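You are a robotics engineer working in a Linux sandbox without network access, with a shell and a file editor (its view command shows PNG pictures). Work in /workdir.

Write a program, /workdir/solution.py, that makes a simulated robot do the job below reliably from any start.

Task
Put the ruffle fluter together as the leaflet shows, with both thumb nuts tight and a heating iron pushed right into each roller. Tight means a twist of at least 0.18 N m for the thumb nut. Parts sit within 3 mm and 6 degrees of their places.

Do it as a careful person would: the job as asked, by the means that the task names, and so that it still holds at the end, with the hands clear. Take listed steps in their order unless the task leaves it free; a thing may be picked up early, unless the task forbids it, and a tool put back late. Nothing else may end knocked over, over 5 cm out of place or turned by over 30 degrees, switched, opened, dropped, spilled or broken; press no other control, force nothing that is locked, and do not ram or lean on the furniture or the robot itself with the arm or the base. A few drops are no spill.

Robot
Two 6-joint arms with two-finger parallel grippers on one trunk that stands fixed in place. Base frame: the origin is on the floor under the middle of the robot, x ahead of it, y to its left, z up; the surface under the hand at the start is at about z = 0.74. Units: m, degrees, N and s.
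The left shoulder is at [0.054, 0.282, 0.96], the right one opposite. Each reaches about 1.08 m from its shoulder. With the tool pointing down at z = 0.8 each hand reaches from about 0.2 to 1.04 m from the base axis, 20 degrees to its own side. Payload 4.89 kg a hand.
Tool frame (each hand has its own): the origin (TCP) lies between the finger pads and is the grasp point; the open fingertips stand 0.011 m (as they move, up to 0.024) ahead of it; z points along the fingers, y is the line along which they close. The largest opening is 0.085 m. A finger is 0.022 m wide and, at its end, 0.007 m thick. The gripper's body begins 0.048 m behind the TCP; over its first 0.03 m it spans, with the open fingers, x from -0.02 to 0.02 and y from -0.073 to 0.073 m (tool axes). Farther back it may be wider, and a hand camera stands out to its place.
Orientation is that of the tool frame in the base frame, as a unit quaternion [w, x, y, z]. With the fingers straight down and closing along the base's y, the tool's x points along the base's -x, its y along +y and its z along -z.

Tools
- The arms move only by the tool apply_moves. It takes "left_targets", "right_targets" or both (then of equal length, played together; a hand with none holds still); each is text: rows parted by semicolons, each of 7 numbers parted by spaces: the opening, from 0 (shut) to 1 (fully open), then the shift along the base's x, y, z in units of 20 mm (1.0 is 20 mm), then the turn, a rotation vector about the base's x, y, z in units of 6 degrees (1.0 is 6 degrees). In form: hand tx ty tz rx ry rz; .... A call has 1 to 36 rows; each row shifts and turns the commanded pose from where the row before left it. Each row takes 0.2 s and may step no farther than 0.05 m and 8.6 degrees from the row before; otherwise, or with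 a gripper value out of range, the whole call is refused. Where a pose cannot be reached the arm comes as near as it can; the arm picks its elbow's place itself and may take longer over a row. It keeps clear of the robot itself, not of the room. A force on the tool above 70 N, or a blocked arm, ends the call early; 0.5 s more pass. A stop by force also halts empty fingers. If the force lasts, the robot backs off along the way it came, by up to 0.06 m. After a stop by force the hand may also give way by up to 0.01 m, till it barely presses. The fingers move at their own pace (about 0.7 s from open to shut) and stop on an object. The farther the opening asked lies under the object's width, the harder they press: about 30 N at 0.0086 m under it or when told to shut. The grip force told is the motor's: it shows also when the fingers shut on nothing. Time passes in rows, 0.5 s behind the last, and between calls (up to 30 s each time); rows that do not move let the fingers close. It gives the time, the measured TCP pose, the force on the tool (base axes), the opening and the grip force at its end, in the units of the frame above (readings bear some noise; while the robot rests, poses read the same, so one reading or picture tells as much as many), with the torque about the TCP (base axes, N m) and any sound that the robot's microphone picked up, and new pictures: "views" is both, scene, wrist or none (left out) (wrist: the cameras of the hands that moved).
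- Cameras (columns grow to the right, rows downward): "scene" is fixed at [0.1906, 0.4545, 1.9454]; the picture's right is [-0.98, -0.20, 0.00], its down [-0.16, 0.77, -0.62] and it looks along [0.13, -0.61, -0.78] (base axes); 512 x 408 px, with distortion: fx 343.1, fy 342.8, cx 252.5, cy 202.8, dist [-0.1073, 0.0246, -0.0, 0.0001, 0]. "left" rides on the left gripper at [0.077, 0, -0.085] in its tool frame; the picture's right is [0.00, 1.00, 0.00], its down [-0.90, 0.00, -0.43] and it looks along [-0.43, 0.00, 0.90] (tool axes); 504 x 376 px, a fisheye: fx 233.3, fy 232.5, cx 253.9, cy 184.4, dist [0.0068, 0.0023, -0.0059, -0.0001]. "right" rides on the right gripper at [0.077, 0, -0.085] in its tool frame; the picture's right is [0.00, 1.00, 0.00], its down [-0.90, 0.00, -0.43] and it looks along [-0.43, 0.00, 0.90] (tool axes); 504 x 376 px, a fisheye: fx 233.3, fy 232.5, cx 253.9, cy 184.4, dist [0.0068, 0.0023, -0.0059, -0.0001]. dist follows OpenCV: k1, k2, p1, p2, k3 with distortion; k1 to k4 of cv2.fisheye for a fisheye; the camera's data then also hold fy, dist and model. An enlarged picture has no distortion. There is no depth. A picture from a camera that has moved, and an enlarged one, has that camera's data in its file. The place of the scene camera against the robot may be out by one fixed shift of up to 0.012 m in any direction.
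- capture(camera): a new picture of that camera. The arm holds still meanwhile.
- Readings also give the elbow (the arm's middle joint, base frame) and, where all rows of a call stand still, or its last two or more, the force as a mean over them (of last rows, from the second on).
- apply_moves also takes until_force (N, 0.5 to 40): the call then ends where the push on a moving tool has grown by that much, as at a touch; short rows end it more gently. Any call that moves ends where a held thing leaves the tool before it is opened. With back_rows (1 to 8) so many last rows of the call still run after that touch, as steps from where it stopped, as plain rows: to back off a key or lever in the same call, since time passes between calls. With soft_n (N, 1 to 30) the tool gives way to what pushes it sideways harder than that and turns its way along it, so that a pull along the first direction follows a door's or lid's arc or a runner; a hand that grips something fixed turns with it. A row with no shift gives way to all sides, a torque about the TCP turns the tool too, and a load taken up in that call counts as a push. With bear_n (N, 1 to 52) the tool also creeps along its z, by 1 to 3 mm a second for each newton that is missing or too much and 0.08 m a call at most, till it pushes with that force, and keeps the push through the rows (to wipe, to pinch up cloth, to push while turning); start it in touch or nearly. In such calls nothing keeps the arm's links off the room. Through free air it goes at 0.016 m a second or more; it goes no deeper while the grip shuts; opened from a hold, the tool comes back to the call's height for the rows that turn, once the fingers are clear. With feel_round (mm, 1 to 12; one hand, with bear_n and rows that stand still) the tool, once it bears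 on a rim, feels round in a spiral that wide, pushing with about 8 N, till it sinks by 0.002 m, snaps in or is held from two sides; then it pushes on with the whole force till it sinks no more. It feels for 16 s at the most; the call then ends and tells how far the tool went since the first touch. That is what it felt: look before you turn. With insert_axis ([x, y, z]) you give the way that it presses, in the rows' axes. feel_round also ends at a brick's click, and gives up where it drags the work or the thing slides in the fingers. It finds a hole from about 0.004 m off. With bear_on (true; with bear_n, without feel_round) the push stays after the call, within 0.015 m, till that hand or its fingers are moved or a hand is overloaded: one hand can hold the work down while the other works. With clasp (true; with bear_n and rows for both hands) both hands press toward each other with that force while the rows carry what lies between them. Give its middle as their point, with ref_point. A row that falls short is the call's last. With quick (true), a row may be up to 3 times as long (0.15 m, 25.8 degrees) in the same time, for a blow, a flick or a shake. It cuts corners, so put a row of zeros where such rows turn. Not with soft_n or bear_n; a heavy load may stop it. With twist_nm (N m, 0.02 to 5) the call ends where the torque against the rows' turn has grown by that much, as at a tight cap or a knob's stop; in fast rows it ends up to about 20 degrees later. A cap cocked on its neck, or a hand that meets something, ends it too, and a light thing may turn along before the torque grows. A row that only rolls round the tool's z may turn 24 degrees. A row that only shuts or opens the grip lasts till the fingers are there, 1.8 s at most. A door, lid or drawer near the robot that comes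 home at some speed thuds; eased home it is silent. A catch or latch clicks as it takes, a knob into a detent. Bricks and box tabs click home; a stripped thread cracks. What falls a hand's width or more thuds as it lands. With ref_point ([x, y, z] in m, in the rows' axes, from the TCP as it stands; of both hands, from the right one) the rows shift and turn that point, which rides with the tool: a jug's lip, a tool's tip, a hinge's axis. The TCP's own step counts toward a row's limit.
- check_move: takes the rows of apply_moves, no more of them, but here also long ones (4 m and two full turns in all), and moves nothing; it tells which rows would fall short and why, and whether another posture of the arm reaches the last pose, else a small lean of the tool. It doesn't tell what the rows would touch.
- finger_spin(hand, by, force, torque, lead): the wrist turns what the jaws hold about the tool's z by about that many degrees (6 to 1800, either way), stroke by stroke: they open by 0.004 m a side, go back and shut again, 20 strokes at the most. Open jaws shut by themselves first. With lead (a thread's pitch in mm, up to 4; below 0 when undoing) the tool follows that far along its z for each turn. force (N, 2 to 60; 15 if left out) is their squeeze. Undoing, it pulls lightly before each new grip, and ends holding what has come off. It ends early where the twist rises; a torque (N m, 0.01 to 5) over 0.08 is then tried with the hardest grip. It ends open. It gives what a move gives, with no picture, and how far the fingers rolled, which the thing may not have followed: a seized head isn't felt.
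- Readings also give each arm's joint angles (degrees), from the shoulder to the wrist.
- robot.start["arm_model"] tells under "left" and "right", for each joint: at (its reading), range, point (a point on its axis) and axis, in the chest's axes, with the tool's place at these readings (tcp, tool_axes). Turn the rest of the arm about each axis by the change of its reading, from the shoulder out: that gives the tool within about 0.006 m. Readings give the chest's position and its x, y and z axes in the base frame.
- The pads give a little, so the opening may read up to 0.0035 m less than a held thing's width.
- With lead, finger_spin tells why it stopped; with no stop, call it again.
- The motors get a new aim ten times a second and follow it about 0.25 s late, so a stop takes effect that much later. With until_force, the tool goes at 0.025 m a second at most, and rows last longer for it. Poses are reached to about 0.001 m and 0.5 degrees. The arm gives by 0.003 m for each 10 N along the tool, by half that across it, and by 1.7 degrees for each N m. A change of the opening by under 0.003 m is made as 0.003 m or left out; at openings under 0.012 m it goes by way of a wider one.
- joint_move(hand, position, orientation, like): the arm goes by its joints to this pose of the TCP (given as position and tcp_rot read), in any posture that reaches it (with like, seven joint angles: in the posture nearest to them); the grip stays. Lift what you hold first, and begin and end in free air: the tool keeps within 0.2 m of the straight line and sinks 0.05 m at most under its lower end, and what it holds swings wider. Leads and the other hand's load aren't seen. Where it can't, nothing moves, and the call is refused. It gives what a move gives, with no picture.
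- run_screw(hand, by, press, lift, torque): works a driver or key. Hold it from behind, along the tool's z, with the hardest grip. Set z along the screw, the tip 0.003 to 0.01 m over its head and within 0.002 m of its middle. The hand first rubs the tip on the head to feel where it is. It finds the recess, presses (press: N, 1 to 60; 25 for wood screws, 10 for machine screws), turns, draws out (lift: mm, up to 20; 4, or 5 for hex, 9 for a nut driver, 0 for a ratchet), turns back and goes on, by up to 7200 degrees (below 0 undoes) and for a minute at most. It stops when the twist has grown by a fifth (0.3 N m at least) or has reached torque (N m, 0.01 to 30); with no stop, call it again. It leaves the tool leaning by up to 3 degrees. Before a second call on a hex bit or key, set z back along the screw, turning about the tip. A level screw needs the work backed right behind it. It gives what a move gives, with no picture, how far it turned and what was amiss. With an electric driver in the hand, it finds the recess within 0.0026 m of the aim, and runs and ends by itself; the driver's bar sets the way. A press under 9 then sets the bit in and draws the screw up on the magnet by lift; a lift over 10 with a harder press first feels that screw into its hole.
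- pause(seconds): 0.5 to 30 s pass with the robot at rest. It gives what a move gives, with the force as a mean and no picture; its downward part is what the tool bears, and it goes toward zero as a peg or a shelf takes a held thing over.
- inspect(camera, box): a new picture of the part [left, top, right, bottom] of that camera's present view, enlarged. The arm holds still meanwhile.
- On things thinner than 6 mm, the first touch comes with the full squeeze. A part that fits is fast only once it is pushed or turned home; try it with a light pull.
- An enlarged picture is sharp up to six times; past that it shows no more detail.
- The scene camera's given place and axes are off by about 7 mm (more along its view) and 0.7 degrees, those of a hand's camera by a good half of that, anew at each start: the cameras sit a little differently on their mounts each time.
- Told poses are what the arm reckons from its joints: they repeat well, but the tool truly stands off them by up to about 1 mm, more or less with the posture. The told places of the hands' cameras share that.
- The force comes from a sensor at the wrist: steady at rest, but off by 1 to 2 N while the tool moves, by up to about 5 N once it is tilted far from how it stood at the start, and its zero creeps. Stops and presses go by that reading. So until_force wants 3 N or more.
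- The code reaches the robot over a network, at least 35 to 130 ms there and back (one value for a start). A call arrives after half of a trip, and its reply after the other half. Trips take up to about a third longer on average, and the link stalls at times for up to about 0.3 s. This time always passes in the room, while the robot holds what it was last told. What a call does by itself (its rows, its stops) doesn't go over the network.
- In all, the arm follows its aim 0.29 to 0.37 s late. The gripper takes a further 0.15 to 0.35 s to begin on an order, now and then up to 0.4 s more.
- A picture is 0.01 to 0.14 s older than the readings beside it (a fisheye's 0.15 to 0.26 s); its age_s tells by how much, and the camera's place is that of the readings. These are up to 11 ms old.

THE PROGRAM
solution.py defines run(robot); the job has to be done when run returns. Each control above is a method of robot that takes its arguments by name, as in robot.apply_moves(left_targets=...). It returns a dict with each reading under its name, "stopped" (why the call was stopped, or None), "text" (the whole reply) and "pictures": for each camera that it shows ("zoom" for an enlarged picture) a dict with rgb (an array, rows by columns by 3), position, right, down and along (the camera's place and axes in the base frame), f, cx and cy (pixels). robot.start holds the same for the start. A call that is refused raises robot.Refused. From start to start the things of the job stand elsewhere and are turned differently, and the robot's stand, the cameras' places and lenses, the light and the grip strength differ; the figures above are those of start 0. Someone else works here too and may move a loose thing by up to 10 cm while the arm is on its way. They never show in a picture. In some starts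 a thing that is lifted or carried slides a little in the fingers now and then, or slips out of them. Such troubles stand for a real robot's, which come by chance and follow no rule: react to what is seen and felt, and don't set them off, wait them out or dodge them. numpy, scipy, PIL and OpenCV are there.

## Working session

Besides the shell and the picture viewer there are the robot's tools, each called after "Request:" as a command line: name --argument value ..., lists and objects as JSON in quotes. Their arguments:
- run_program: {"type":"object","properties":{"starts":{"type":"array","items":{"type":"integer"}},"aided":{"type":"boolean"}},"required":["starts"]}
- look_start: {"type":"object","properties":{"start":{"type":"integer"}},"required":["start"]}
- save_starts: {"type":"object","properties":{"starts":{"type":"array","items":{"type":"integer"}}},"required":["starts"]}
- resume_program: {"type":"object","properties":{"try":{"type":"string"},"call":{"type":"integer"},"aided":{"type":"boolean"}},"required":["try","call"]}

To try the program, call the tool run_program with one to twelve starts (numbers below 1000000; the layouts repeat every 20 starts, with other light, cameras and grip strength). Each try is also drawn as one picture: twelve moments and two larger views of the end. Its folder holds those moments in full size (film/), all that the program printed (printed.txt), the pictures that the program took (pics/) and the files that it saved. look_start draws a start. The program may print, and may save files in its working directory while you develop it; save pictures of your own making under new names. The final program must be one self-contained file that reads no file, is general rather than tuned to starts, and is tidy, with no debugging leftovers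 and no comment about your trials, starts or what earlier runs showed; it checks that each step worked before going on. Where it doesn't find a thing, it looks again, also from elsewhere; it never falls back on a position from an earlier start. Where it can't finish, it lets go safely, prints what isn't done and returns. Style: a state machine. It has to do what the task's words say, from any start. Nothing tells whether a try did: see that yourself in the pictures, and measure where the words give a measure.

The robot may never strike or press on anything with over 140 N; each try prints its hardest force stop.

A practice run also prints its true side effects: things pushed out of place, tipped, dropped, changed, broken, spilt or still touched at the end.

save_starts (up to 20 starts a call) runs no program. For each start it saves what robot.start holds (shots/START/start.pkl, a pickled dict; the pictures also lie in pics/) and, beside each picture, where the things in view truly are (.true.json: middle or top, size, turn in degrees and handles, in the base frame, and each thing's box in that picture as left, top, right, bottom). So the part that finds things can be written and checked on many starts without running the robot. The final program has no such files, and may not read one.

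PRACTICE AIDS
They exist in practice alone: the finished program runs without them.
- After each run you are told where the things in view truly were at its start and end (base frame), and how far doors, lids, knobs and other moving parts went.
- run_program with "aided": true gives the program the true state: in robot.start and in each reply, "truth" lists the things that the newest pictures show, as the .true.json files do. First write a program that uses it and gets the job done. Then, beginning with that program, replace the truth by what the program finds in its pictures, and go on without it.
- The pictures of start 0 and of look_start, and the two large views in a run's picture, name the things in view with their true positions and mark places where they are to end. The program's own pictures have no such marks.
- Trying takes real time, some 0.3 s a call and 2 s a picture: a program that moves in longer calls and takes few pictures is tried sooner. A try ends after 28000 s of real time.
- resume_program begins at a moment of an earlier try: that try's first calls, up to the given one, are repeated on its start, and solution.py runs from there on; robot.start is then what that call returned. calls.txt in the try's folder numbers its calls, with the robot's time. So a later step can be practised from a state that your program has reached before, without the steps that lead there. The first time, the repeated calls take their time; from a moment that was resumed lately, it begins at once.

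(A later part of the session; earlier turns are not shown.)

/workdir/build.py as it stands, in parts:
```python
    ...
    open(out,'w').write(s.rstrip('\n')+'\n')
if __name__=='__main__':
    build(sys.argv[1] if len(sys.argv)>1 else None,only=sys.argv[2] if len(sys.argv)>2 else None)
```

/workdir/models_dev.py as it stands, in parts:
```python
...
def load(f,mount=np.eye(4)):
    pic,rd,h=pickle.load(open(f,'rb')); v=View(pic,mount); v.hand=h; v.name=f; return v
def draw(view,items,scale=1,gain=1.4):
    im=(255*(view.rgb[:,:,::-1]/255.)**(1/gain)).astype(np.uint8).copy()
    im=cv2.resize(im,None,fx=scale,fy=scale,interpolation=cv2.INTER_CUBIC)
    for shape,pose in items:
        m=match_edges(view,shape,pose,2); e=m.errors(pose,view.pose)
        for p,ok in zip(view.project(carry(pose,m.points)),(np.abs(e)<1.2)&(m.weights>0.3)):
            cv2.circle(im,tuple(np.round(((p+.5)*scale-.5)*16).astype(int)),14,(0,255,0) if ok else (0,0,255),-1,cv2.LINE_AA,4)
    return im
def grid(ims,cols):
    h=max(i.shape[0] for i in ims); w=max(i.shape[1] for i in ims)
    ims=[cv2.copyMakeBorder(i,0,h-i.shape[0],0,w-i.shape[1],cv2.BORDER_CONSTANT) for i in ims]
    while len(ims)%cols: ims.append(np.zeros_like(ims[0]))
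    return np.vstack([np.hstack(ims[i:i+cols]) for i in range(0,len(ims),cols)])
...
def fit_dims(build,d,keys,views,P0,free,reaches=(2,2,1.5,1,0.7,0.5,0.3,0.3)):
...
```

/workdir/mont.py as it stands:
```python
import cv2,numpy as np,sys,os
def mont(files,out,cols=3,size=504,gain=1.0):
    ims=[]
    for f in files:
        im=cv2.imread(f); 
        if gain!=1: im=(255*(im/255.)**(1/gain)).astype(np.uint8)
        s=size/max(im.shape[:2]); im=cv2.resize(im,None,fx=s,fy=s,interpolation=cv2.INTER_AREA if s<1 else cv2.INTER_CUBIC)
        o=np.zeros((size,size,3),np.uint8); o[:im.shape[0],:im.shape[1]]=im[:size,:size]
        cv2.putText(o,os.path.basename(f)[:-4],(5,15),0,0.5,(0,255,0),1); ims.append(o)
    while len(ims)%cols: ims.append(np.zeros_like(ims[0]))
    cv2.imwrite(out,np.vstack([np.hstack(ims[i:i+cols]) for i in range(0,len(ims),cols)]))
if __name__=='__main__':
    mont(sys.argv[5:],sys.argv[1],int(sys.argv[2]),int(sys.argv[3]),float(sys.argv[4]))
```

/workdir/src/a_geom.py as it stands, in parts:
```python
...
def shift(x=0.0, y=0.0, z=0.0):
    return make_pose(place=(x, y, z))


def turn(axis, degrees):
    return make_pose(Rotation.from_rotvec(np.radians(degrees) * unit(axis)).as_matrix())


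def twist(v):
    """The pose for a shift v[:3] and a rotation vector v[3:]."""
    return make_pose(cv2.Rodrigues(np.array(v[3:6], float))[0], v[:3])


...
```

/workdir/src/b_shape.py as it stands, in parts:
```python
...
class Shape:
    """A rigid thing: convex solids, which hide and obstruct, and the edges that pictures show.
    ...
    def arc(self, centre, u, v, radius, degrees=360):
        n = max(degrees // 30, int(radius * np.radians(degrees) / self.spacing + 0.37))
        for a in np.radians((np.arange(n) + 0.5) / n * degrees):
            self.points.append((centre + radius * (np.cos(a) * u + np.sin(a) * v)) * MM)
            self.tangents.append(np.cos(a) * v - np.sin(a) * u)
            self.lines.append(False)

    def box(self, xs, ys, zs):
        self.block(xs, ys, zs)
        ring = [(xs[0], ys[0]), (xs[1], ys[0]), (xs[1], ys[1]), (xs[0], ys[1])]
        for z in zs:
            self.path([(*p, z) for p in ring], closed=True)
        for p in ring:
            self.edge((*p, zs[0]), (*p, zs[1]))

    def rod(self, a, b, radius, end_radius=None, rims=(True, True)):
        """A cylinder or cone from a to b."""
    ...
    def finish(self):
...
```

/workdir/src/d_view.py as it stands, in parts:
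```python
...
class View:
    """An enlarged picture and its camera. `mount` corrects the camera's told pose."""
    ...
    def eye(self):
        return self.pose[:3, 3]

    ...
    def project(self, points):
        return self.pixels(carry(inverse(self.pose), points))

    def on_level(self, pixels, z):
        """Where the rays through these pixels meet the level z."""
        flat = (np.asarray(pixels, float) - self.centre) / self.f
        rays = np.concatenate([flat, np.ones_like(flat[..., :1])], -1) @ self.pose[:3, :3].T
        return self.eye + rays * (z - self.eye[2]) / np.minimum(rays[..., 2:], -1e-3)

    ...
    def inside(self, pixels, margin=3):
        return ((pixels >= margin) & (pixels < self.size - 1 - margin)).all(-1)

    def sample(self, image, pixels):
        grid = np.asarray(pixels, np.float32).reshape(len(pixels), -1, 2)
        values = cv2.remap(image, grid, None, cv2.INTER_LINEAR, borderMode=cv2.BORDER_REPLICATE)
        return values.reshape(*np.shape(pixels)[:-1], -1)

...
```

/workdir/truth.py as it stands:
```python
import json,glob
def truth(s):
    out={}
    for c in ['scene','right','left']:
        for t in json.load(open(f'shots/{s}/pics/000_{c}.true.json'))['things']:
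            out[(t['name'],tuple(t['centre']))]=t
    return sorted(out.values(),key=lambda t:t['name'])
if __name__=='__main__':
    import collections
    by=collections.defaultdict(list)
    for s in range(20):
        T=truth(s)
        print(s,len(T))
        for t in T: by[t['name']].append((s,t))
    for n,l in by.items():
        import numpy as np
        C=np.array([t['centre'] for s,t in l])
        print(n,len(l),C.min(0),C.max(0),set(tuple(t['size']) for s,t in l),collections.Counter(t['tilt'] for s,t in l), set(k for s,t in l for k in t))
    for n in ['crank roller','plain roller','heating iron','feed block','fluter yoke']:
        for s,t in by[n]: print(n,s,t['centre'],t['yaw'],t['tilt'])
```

```bash
cd /workdir
cat > tl.py <<'E'
import pickle,sys,glob,numpy as np,cv2
def tiles(s): return pickle.load(open(glob.glob(f'/workdir/runs/01[123]_start{s}/tiles.pkl')[0],'rb'))
E
cat > ortho.py <<'E'
from models_dev import *
from tl import tiles
def ortho(s,res=2e-3):
    xs=np.arange(1.1,0.25,-res); ys=np.arange(0.6,-0.5,-res)
    G=np.stack(np.meshgrid(xs,ys,indexing='ij'),-1); G=np.concatenate([G,np.full(G.shape[:2]+(1,),0.75)],-1)
    out=np.zeros(G.shape,np.float32); best=np.full(G.shape[:2],1e9)
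    for pic,side,T,P in tiles(s):
        v=View(pic,np.eye(4)); px=v.project(G.reshape(-1,3)).reshape(*G.shape[:2],2)
        d=np.where(v.inside(px,1),np.linalg.norm(G-P,axis=-1),1e9)
        im=v.sample(cv2.GaussianBlur(v.rgb,(0,0),1),px); m=d<best; out[m]=im[m]; best[m]=d[m]
    return (255*(out[:,:,::-1]/255)**.75).astype(np.uint8).copy()
if __name__=='__main__':
    for k in range(2):
        ims=[]
        for s in range(10*k,10*k+10):
            im=ortho(s); cv2.putText(im,str(s),(5,20),0,.7,(0,255,0),2); ims.append(im)
        cv2.imwrite(f'v/o{k}.png',grid(ims,4))
E
python3 ortho.py
```

```text
(no output)
```

View /workdir/v/o0.png

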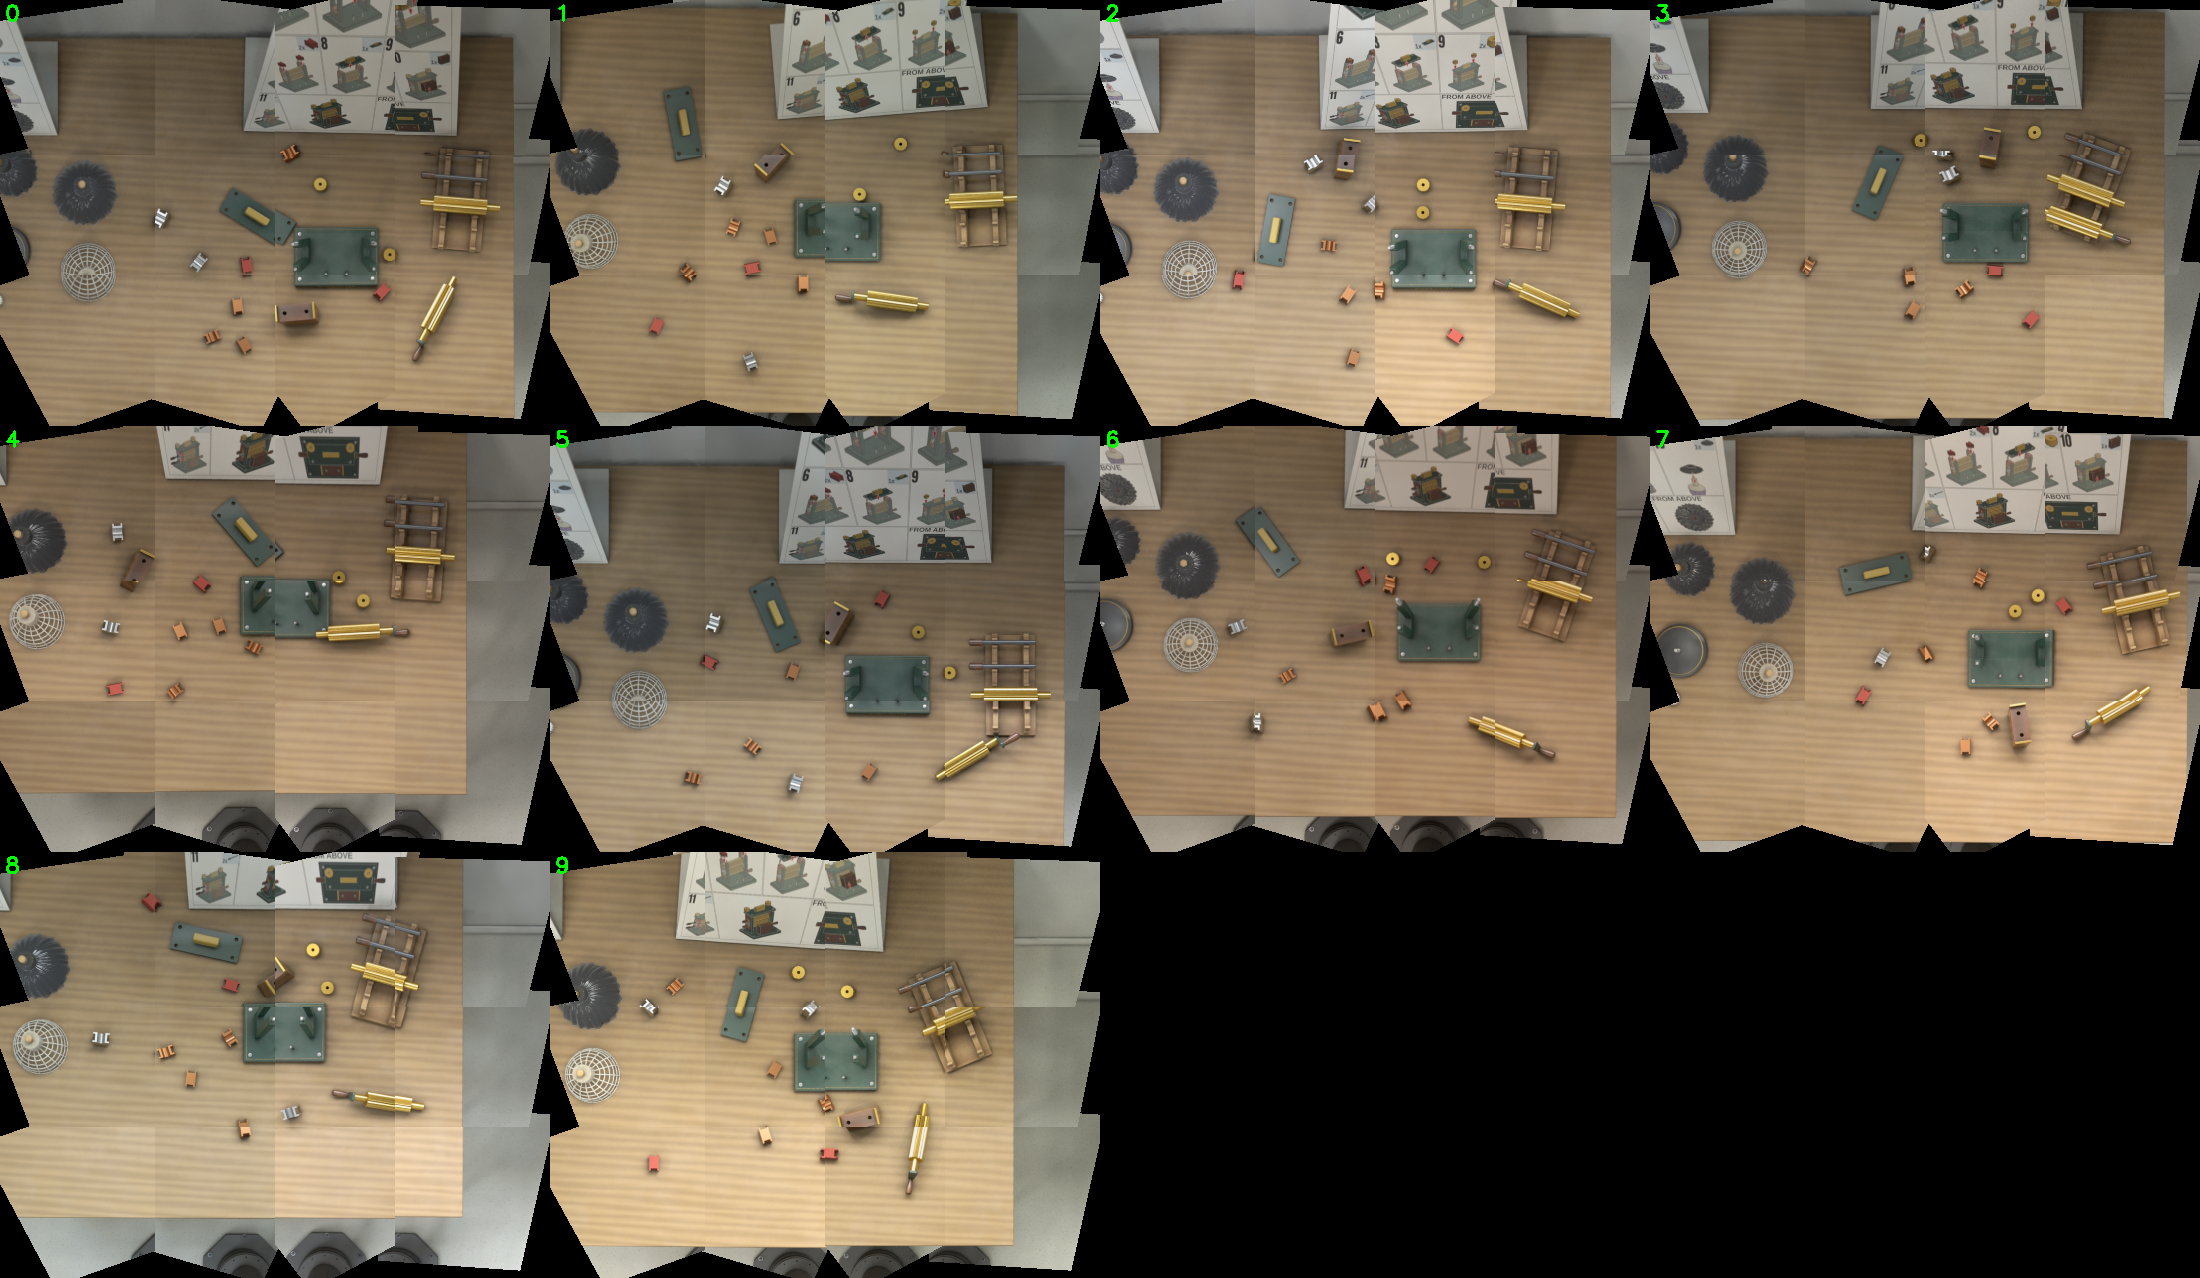

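View /workdir/v/o1.png

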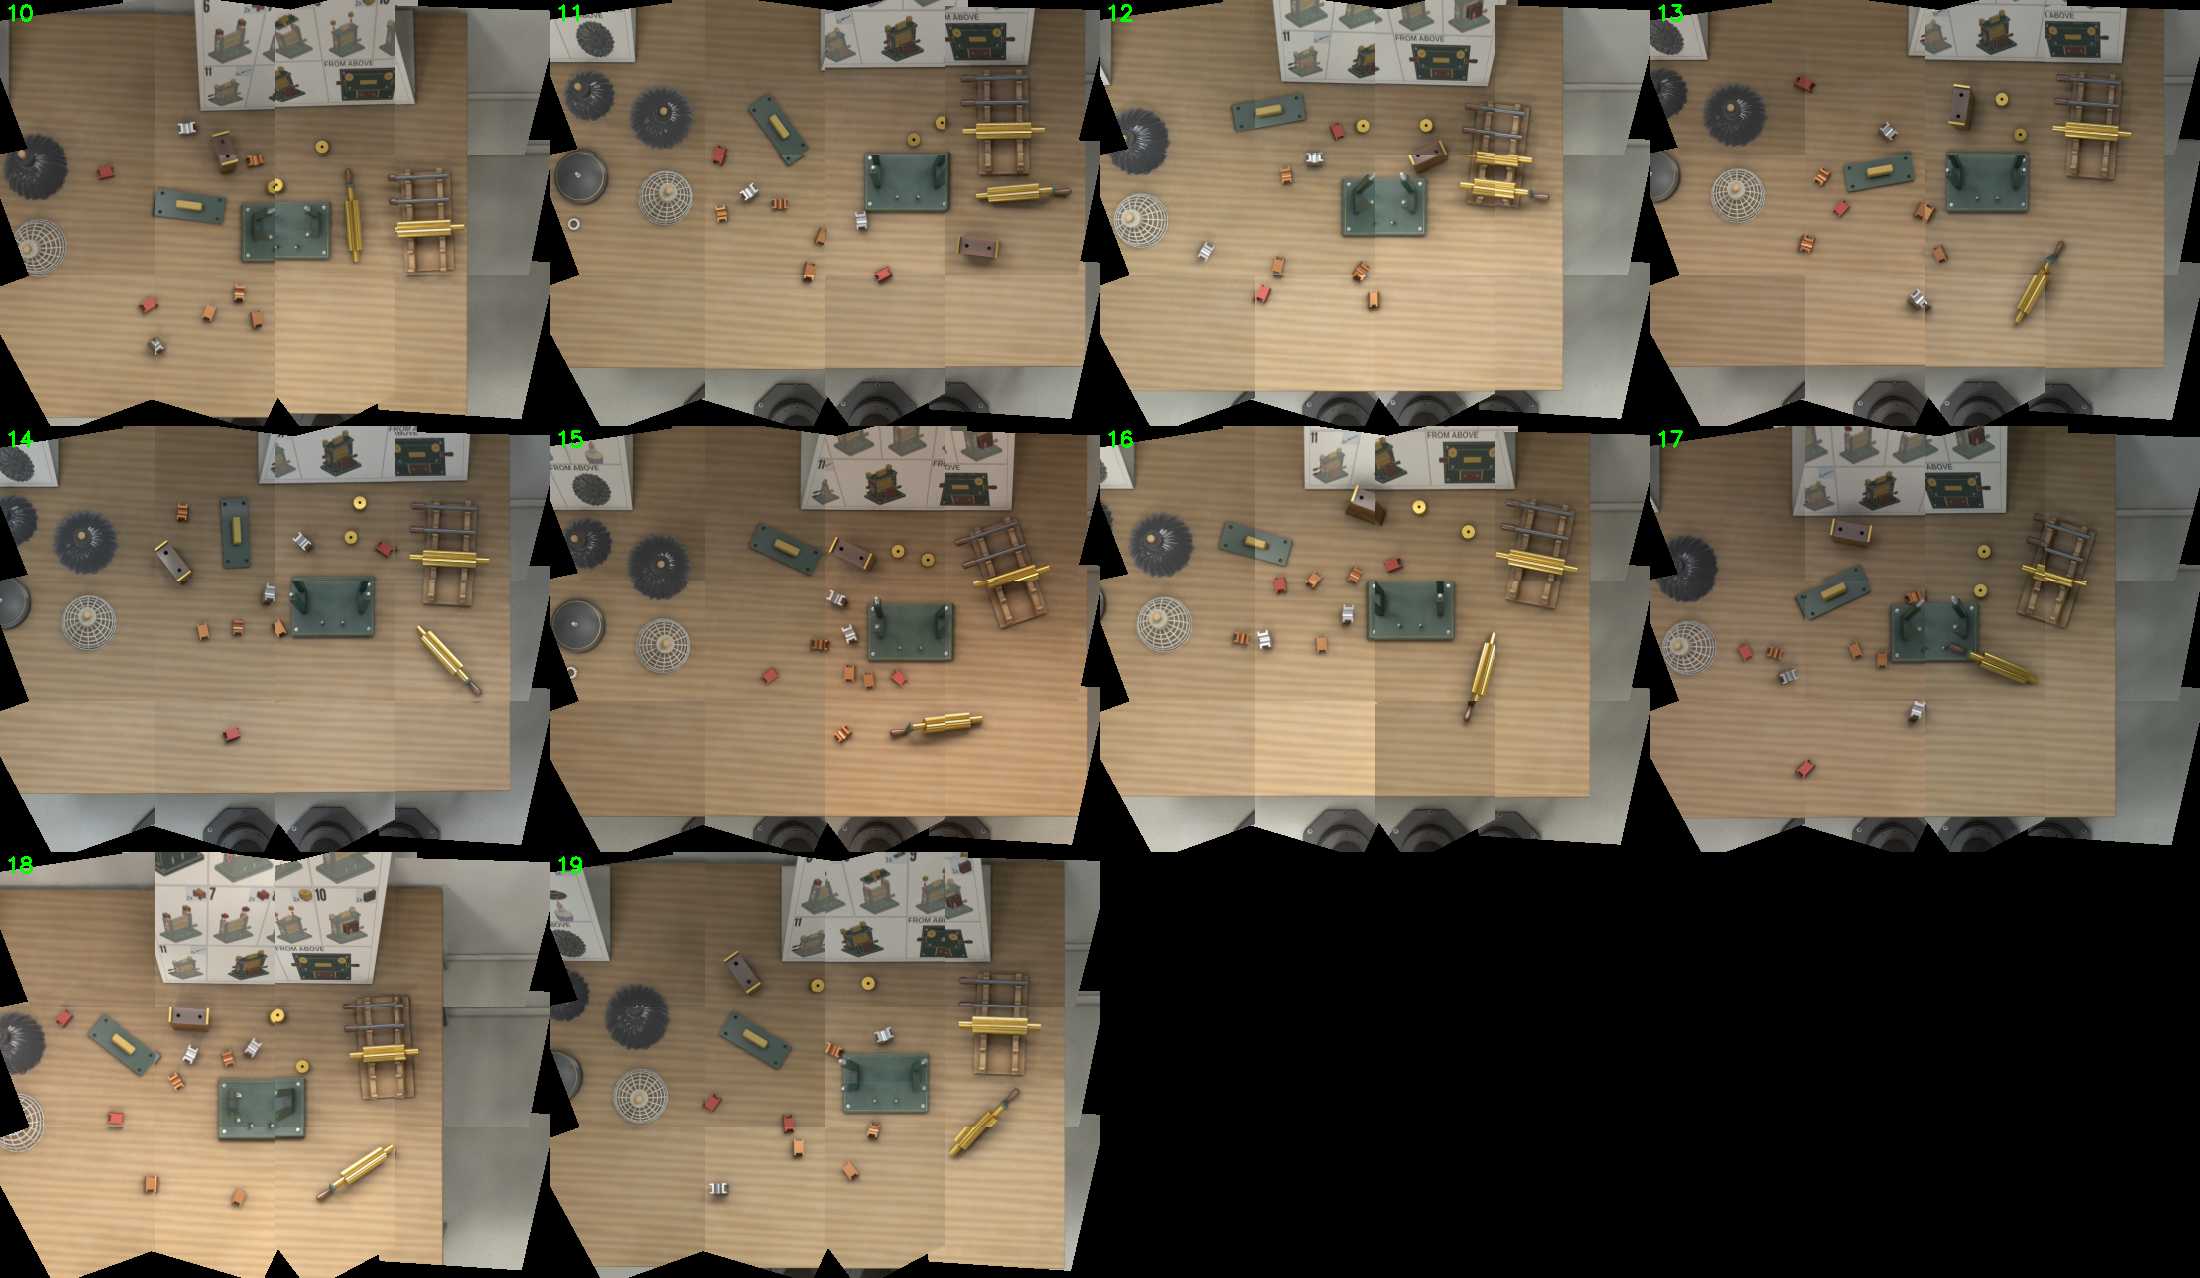

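```bash
cd /workdir; cat > t1.py <<'E'
from models_dev import *
from tl import tiles
from truth import truth
ims=[]
for s,idx in((0,1),(9,4),(3,1),(5,1),(17,4),(4,4)):
    T=truth(s); 
    t=[t for t in T if t['name']==('crank roller' if s in(3,5,17,4) else 'plain roller')][0]
    best=None
    for k,(pic,side,Tt,P) in enumerate(tiles(s)):
        v=View(pic,np.eye(4)); p=v.project(np.array([t['centre']]))[0]
        d=np.linalg.norm(p-252)
        if best is None or d<best[0]: best=(d,k,v,p)
    d,k,v,p=best; print(s,k,p,t['centre'],t['yaw'],t['tilt'],t['size'])
    im=cv2.getRectSubPix((255*(v.rgb[:,:,::-1]/255)**.7).astype(np.uint8),(280,280),tuple(map(float,p)))
    ims.append(cv2.resize(im,None,fx=2,fy=2,interpolation=cv2.INTER_CUBIC))
cv2.imwrite('v/a.png',grid(ims,3))
E
python3 t1.py; ls runs/007_start0 | head -60
```

```text
0 1 [241.67895389 320.69019252] [0.686, -0.317, 0.784] -95.0 0 [0.144, 0.029, 0.029]
9 1 [412.55320714 429.89598044] [0.763, -0.206, 0.784] -68.0 0 [0.144, 0.029, 0.029]
3 1 [308.77963241 256.47389487] [0.65, -0.273, 0.774] -110.0 0 [0.183, 0.029, 0.049]
5 0 [344.70522717 310.15224413] [0.444, -0.249, 0.763] -58.0 143 [0.183, 0.029, 0.049]
17 4 [251.58959753 209.57083844] [0.624, -0.086, 0.761] 68.0 15 [0.183, 0.029, 0.049]
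4 4 [169.3112662  290.21816538] [0.688, -0.122, 0.758] -88.0 6 [0.183, 0.029, 0.049]
buf0_0.pkl
buf0_0.png
buf1_0.pkl
buf1_0.png
buf2_0.pkl
buf2_0.png
buf3_0.pkl
buf3_0.png
calls.txt
crank0_0.pkl
crank0_0.png
crank1_0.pkl
crank1_0.png
crank2_0.pkl
crank2_0.png
crank3_0.pkl
crank3_0.png
dbl0_0.pkl
dbl0_0.png
dbl1_0.pkl
dbl1_0.png
dbl2_0.pkl
dbl2_0.png
dbl3_0.pkl
dbl3_0.png
feed0_0.pkl
feed0_0.png
feed1_0.pkl
feed1_0.png
feed2_0.pkl
feed2_0.png
feed3_0.pkl
feed3_0.png
film
film.png
halfdn0_0.pkl
halfdn0_0.png
halfdn1_0.pkl
halfdn1_0.png
halfdn2_0.pkl
halfdn2_0.png
halfdn3_0.pkl
halfdn3_0.png
halfup0_0.pkl
halfup0_0.png
halfup1_0.pkl
halfup1_0.png
halfup2_0.pkl
halfup2_0.png
halfup3_0.pkl
halfup3_0.png
iron0_0.pkl
iron0_0.png
iron1_0.pkl
iron1_0.png
iron2_0.pkl
iron2_0.png
iron3_0.pkl
iron3_0.png
nut0_0.pkl
```

View /workdir/v/a.png

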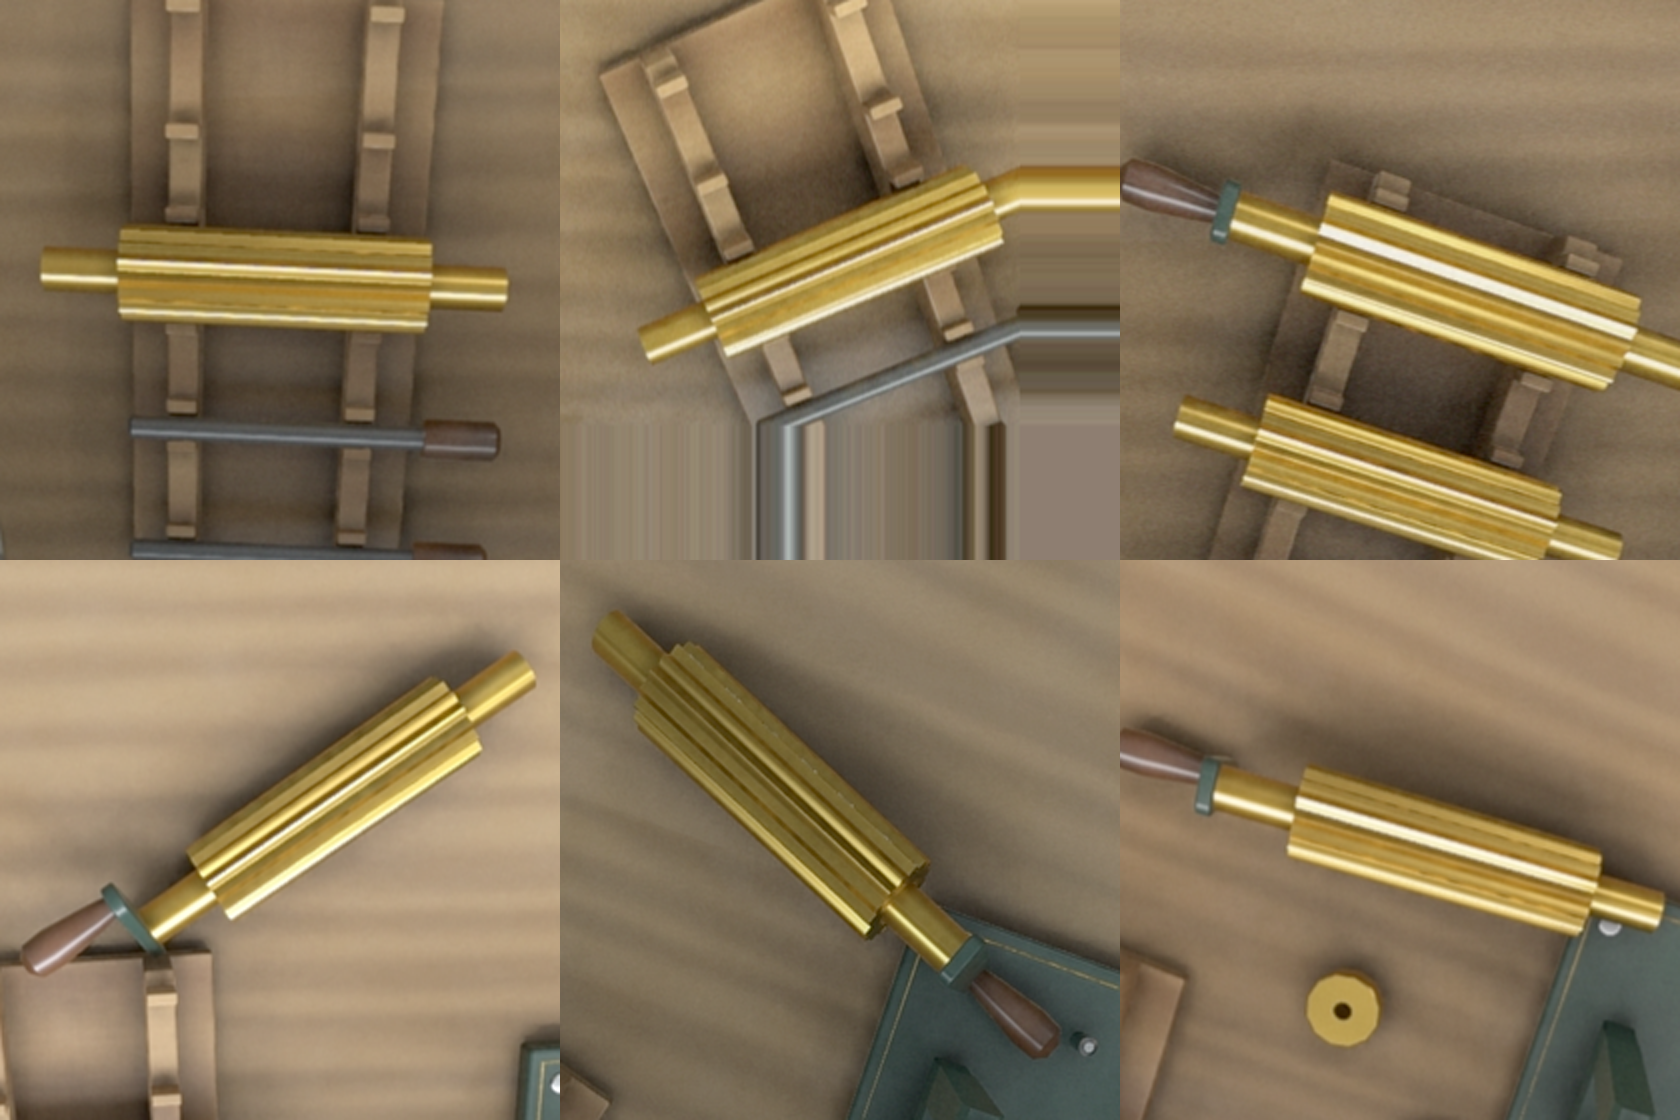

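```bash
cd /workdir; sed -n 80,200p models_dev.py; ls runs/007_start0/*.png | grep -v film | sed 's/.*\///' | tr '\n' ' '; python3 mont.py v/a.png 3 504 1.5 runs/007_start0/iron[0-3]_0.png runs/007_start0/plain[12]_0.png
```

```text
    if g.crank:
        s.box((g.l2,g.a1),(-g.aw,g.aw),(-g.ad,g.au)); 
        s.rod((g.a1,0,-g.hz),(g.h1,0,-g.hz),g.hr0,g.hr1,rims=(False,False)); s.rod((g.h1,0,-g.hz),(g.h2,0,-g.hz),g.hr1,g.hr2,rims=(False,True))
    else: s.arc(np.array([g.l,0,0]),Y,Z,g.bore)
    return s.finish()
def iron(d,sp=2):
    g=type('o',(),d); s=Shape(sp)
    s.rod((0,0,0),(g.l,0,0),g.r,rims=(False,True)); s.rod((-g.hl,0,0),(0,0,0),g.R)
    return s.finish()
def outl(S,eye):
    c,a,r=S.rods[:,:3],S.rods[:,3:6],S.rods[:,6:]; side=unit(np.cross(a,eye-c))*r
    return np.vstack([S.points,c+side,c-side])
def fit_dims(build,d,keys,views,P0,free,reaches=(2,2,1.5,1,0.7,0.5,0.3,0.3)):
    d=dict(d); fp=np.zeros(6); dev=np.zeros((len(views),6)); base=[v.pose.copy() for v in views]
    S=build(d)
    for i,v in enumerate(views):
        s=v.scale(P0[:3,3]); sc,sh=sweep(v,S,P0,int(3e-3*s)+2,2); dev[i,:2]=-sh[sc.argmax()]/s
    for reach in reaches:
        S=build(d); dS=[build({**d,k:d[k]+1e-4}) for k in keys]
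        nk=len(keys); N=nk+6+6*len(views); rows=[];rs=[];ws=[];sc=[]
        for i,v in enumerate(views):
            F=P0@twist(fp); v.pose=cam=base[i]@twist(dev[i]); r=max(2,reach*1e-3*v.scale(F[:3,3]))
            m=match_edges(v,S,F,r); eye=carry(inverse(F),v.eye); A=outl(S,eye); idx=np.array([np.argmin(np.abs(A-p).sum(1)) for p in m.points])
            e0=m.errors(F,cam); J=np.zeros((len(e0),N)); P=m.points
            for j,s in enumerate(dS):
                B=outl(s,eye)
                if len(B)==len(A): m.points=B[idx]; J[:,j]=(m.errors(F,cam)-e0)/1e-4
            m.points=P
            for j,dd in enumerate(np.eye(6)*1e-6):
                J[:,nk+j]=(m.errors(P0@twist(fp+dd),cam)-e0)/1e-6
                J[:,nk+6+6*i+j]=(m.errors(F,base[i]@twist(dev[i]+dd))-e0)/1e-6
            rows.append(J);rs.append(e0);ws.append(m.weights);sc.append(np.full(len(e0),0.45*r))
        J=np.vstack(rows);e=np.concatenate(rs);w0=np.concatenate(ws);sc=np.concatenate(sc)
        x=np.r_[np.zeros(nk),fp,dev.ravel()]; pull=2/np.r_[np.full(nk,3.),free,np.tile([4e-4,4e-4,5e-5,1e-5,1e-5,1e-3],len(views))]; ch=np.zeros(N)
        for _ in range(5):
            w=w0/(1+((e+J@ch)/sc)**2)**2; ch=-np.linalg.solve(J.T@(J*w[:,None])+np.diag(pull**2),J.T@(w*e)+pull**2*x)
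        x+=ch; fp=x[nk:nk+6]; dev=x[nk+6:].reshape(-1,6)
        for k,c in zip(keys,ch): d[k]+=c
    for i,v in enumerate(views): v.pose=base[i]@twist(dev[i])
    F=P0@twist(fp); S=build(d)
    print({k:round(float(v),2) for k,v in d.items()},np.round(fp*[1e3,1e3,1e3,57,57,57],1),[round(float(support([v],S,F)[0]),2) for v in views],np.round(np.abs(dev[:,:2]).max()*1e3,2))
    return S,F
buf0_0.png buf1_0.png buf2_0.png buf3_0.png crank0_0.png crank1_0.png crank2_0.png crank3_0.png dbl0_0.png dbl1_0.png dbl2_0.png dbl3_0.png feed0_0.png feed1_0.png feed2_0.png feed3_0.png halfdn0_0.png halfdn1_0.png halfdn2_0.png halfdn3_0.png halfup0_0.png halfup1_0.png halfup2_0.png halfup3_0.png iron0_0.png iron1_0.png iron2_0.png iron3_0.png nut0_0.png nut1_0.png nut2_0.png nut3_0.png plain0_0.png plain1_0.png plain2_0.png plain3_0.png yoke0_0.png yoke1_0.png yoke2_0.png yoke3_0.png 
```

View /workdir/v/a.png

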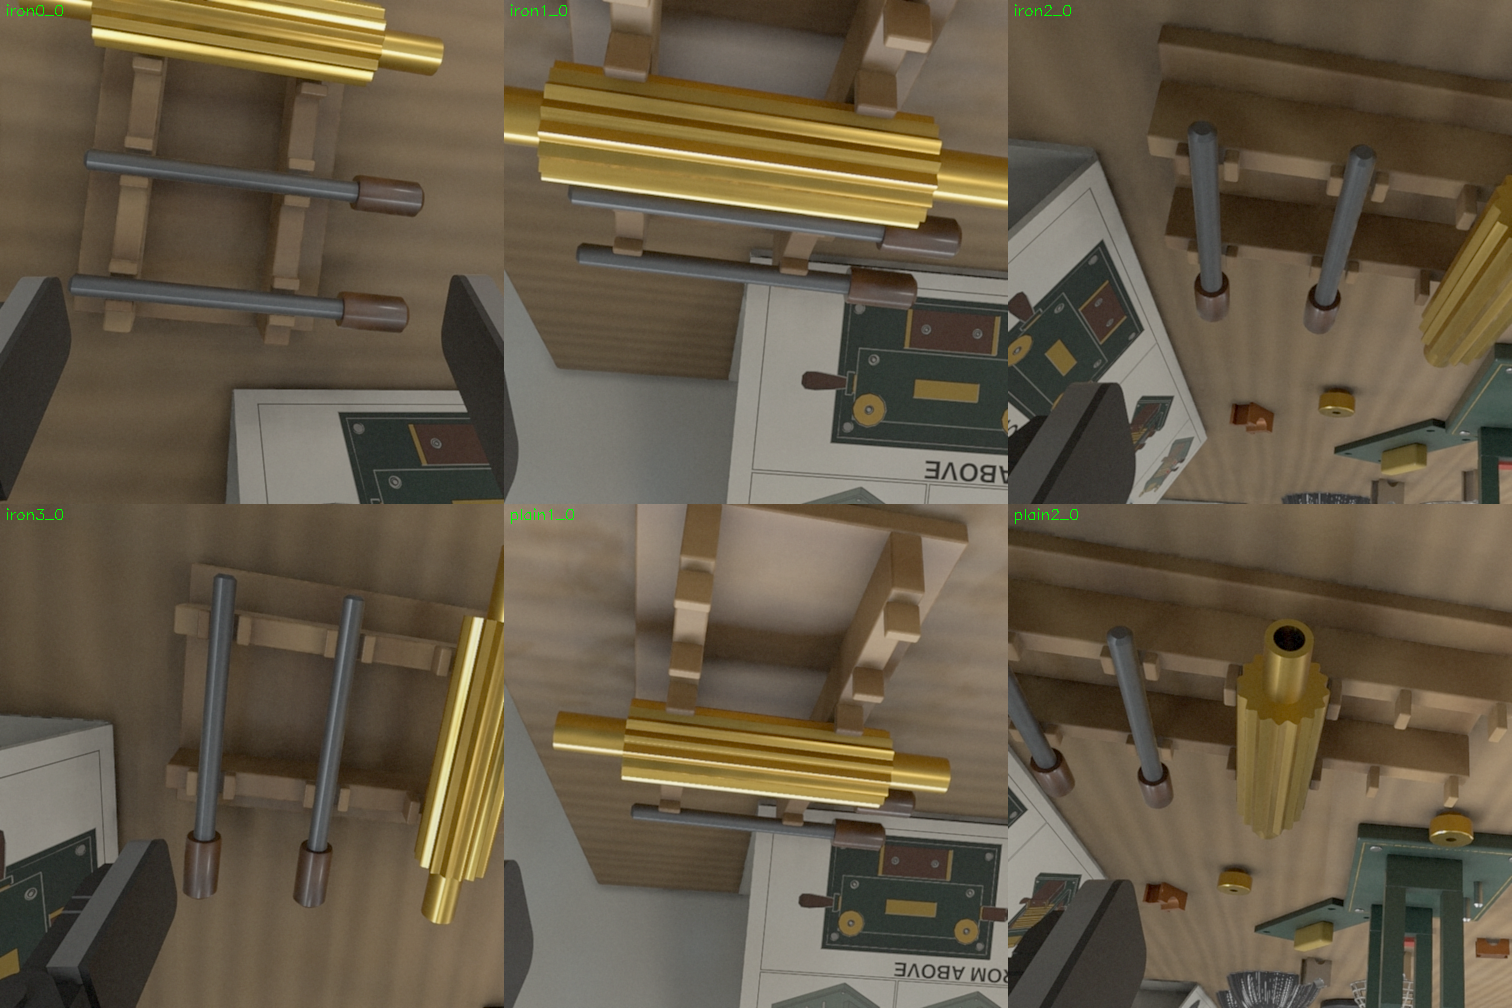

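```bash
cd /workdir; cat > t2.py <<'E'
from models_dev import *
from tl import tiles
M=twist(np.r_[np.array([1.38,-1.23,-2.67])*1e-3,np.radians([-0.41,0.01,0.28])])
def rack(d,sp=3):
    g=type('o',(),d); s=Shape(sp)
    s.box((-g.bw,g.bw),(g.y0,g.y1),(0,g.t))
    for sx in(-1,1):
        xs=(sx*g.rx-g.rw,sx*g.rx+g.rw)
        s.box(xs,(g.r0,g.r1),(g.t,g.rh))
        for c,o,h in((g.c0,g.o0,g.h0),(0,g.o0,g.h0),(g.c2,g.o1,g.h1),(g.c3,g.o1,g.h1)):
            for sy in(-1,1): s.box(xs,(c+sy*o-g.pw,c+sy*o+g.pw),(g.rh,h))
    return s.finish()
d=dict(bw=50,y0=-90,y1=110,t=8,rx=30,rw=5,r0=-90,r1=110,rh=30,c0=-65,o0=17.5,h0=42,c2=53,c3=98,o1=7,h1=37,pw=2)
views=[load(f'runs/007_start0/{n}{k}_0.pkl',M) for n in('iron','plain') for k in range(4)]
views.append(View(tiles(0)[1][0],M))
P0=shift(.686,-.317,.74)@turn(Z,-95)
import sys
S,F=fit_dims(rack,d,list(d),views,P0,[1e-3,3e-4,1e-5,1e-5,1e-5,1e-2],reaches=(4,3,3,2,2,1.5,1,0.7,0.5))
cv2.imwrite('v/a.png',grid([draw(views[i],[(S,F)]) for i in(0,2,3,4,6,8)],3))
def iron2(d,sp=1.5):
    g=type('o',(),d); s=Shape(sp)
    s.rod((0,0,0),(g.l-g.c,0,0),g.r,rims=(False,True)); s.arc(np.array([g.l,0,0]),Y,Z,g.r-g.c); s.rod((-g.hl+g.hc,0,0),(0,0,0),g.R); s.arc(np.array([-g.hl,0,0]),Y,Z,g.R-g.hc)
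    return s.finish()
views=[load(f'runs/007_start0/iron{k}_0.pkl',M) for k in range(4)]
for c in((.74,-.307,.774),(.785,-.311,.774)):
    d=dict(l=101,c=1,r=4,hl=25,R=6.8,hc=1.2)
    S,F=fit_dims(iron2,d,list(d),views,shift(*c)@turn(Z,-95)@shift(-.038,0,0),[1e-3,1e-3,1e-3,1e-5,1e-2,1e-2])
views=[load(f'runs/007_start0/nut{k}_0.pkl',M) for k in range(4)]
print(views[0].on_level((252,252),.748))
cv2.imwrite('v/b.png',grid([cv2.resize(draw(v,[]),None,fx=.8,fy=.8) for v in views],4))
E
python3 t2.py
```

```text
{'bw': 49.99, 'y0': -87.41, 'y1': 109.94, 't': 5.6, 'rx': 30.08, 'rw': 4.87, 'r0': -86.32, 'r1': 109.02, 'rh': 27.88, 'c0': -62.78, 'o0': 17.84, 'h0': 39.07, 'c2': 52.25, 'c3': 97.47, 'o1': 6.95, 'h1': 33.24, 'pw': 1.9} [-0.6  0.7 -0.   0.  -0.  -0.1] [0.7, 0.59, 0.73, 0.72, 0.7, 0.65, 0.65, 0.63, 0.75] 1.59
{'l': 101.0, 'c': 1.58, 'r': 4.03, 'hl': 25.95, 'R': 6.74, 'hc': 1.78} [ 0.   0.8 -1.6  0.   0.2 -0.1] [0.92, 0.72, 0.93, 0.88] 0.39
{'l': 100.47, 'c': 1.69, 'r': 3.94, 'hl': 25.73, 'R': 6.78, 'hc': 1.68} [ 0.2  0.5 -1.   0.   0.4 -0. ] [0.88, 0.91, 0.89, 0.85] 0.21
[ 0.73303277 -0.03748341  0.748     ]
```

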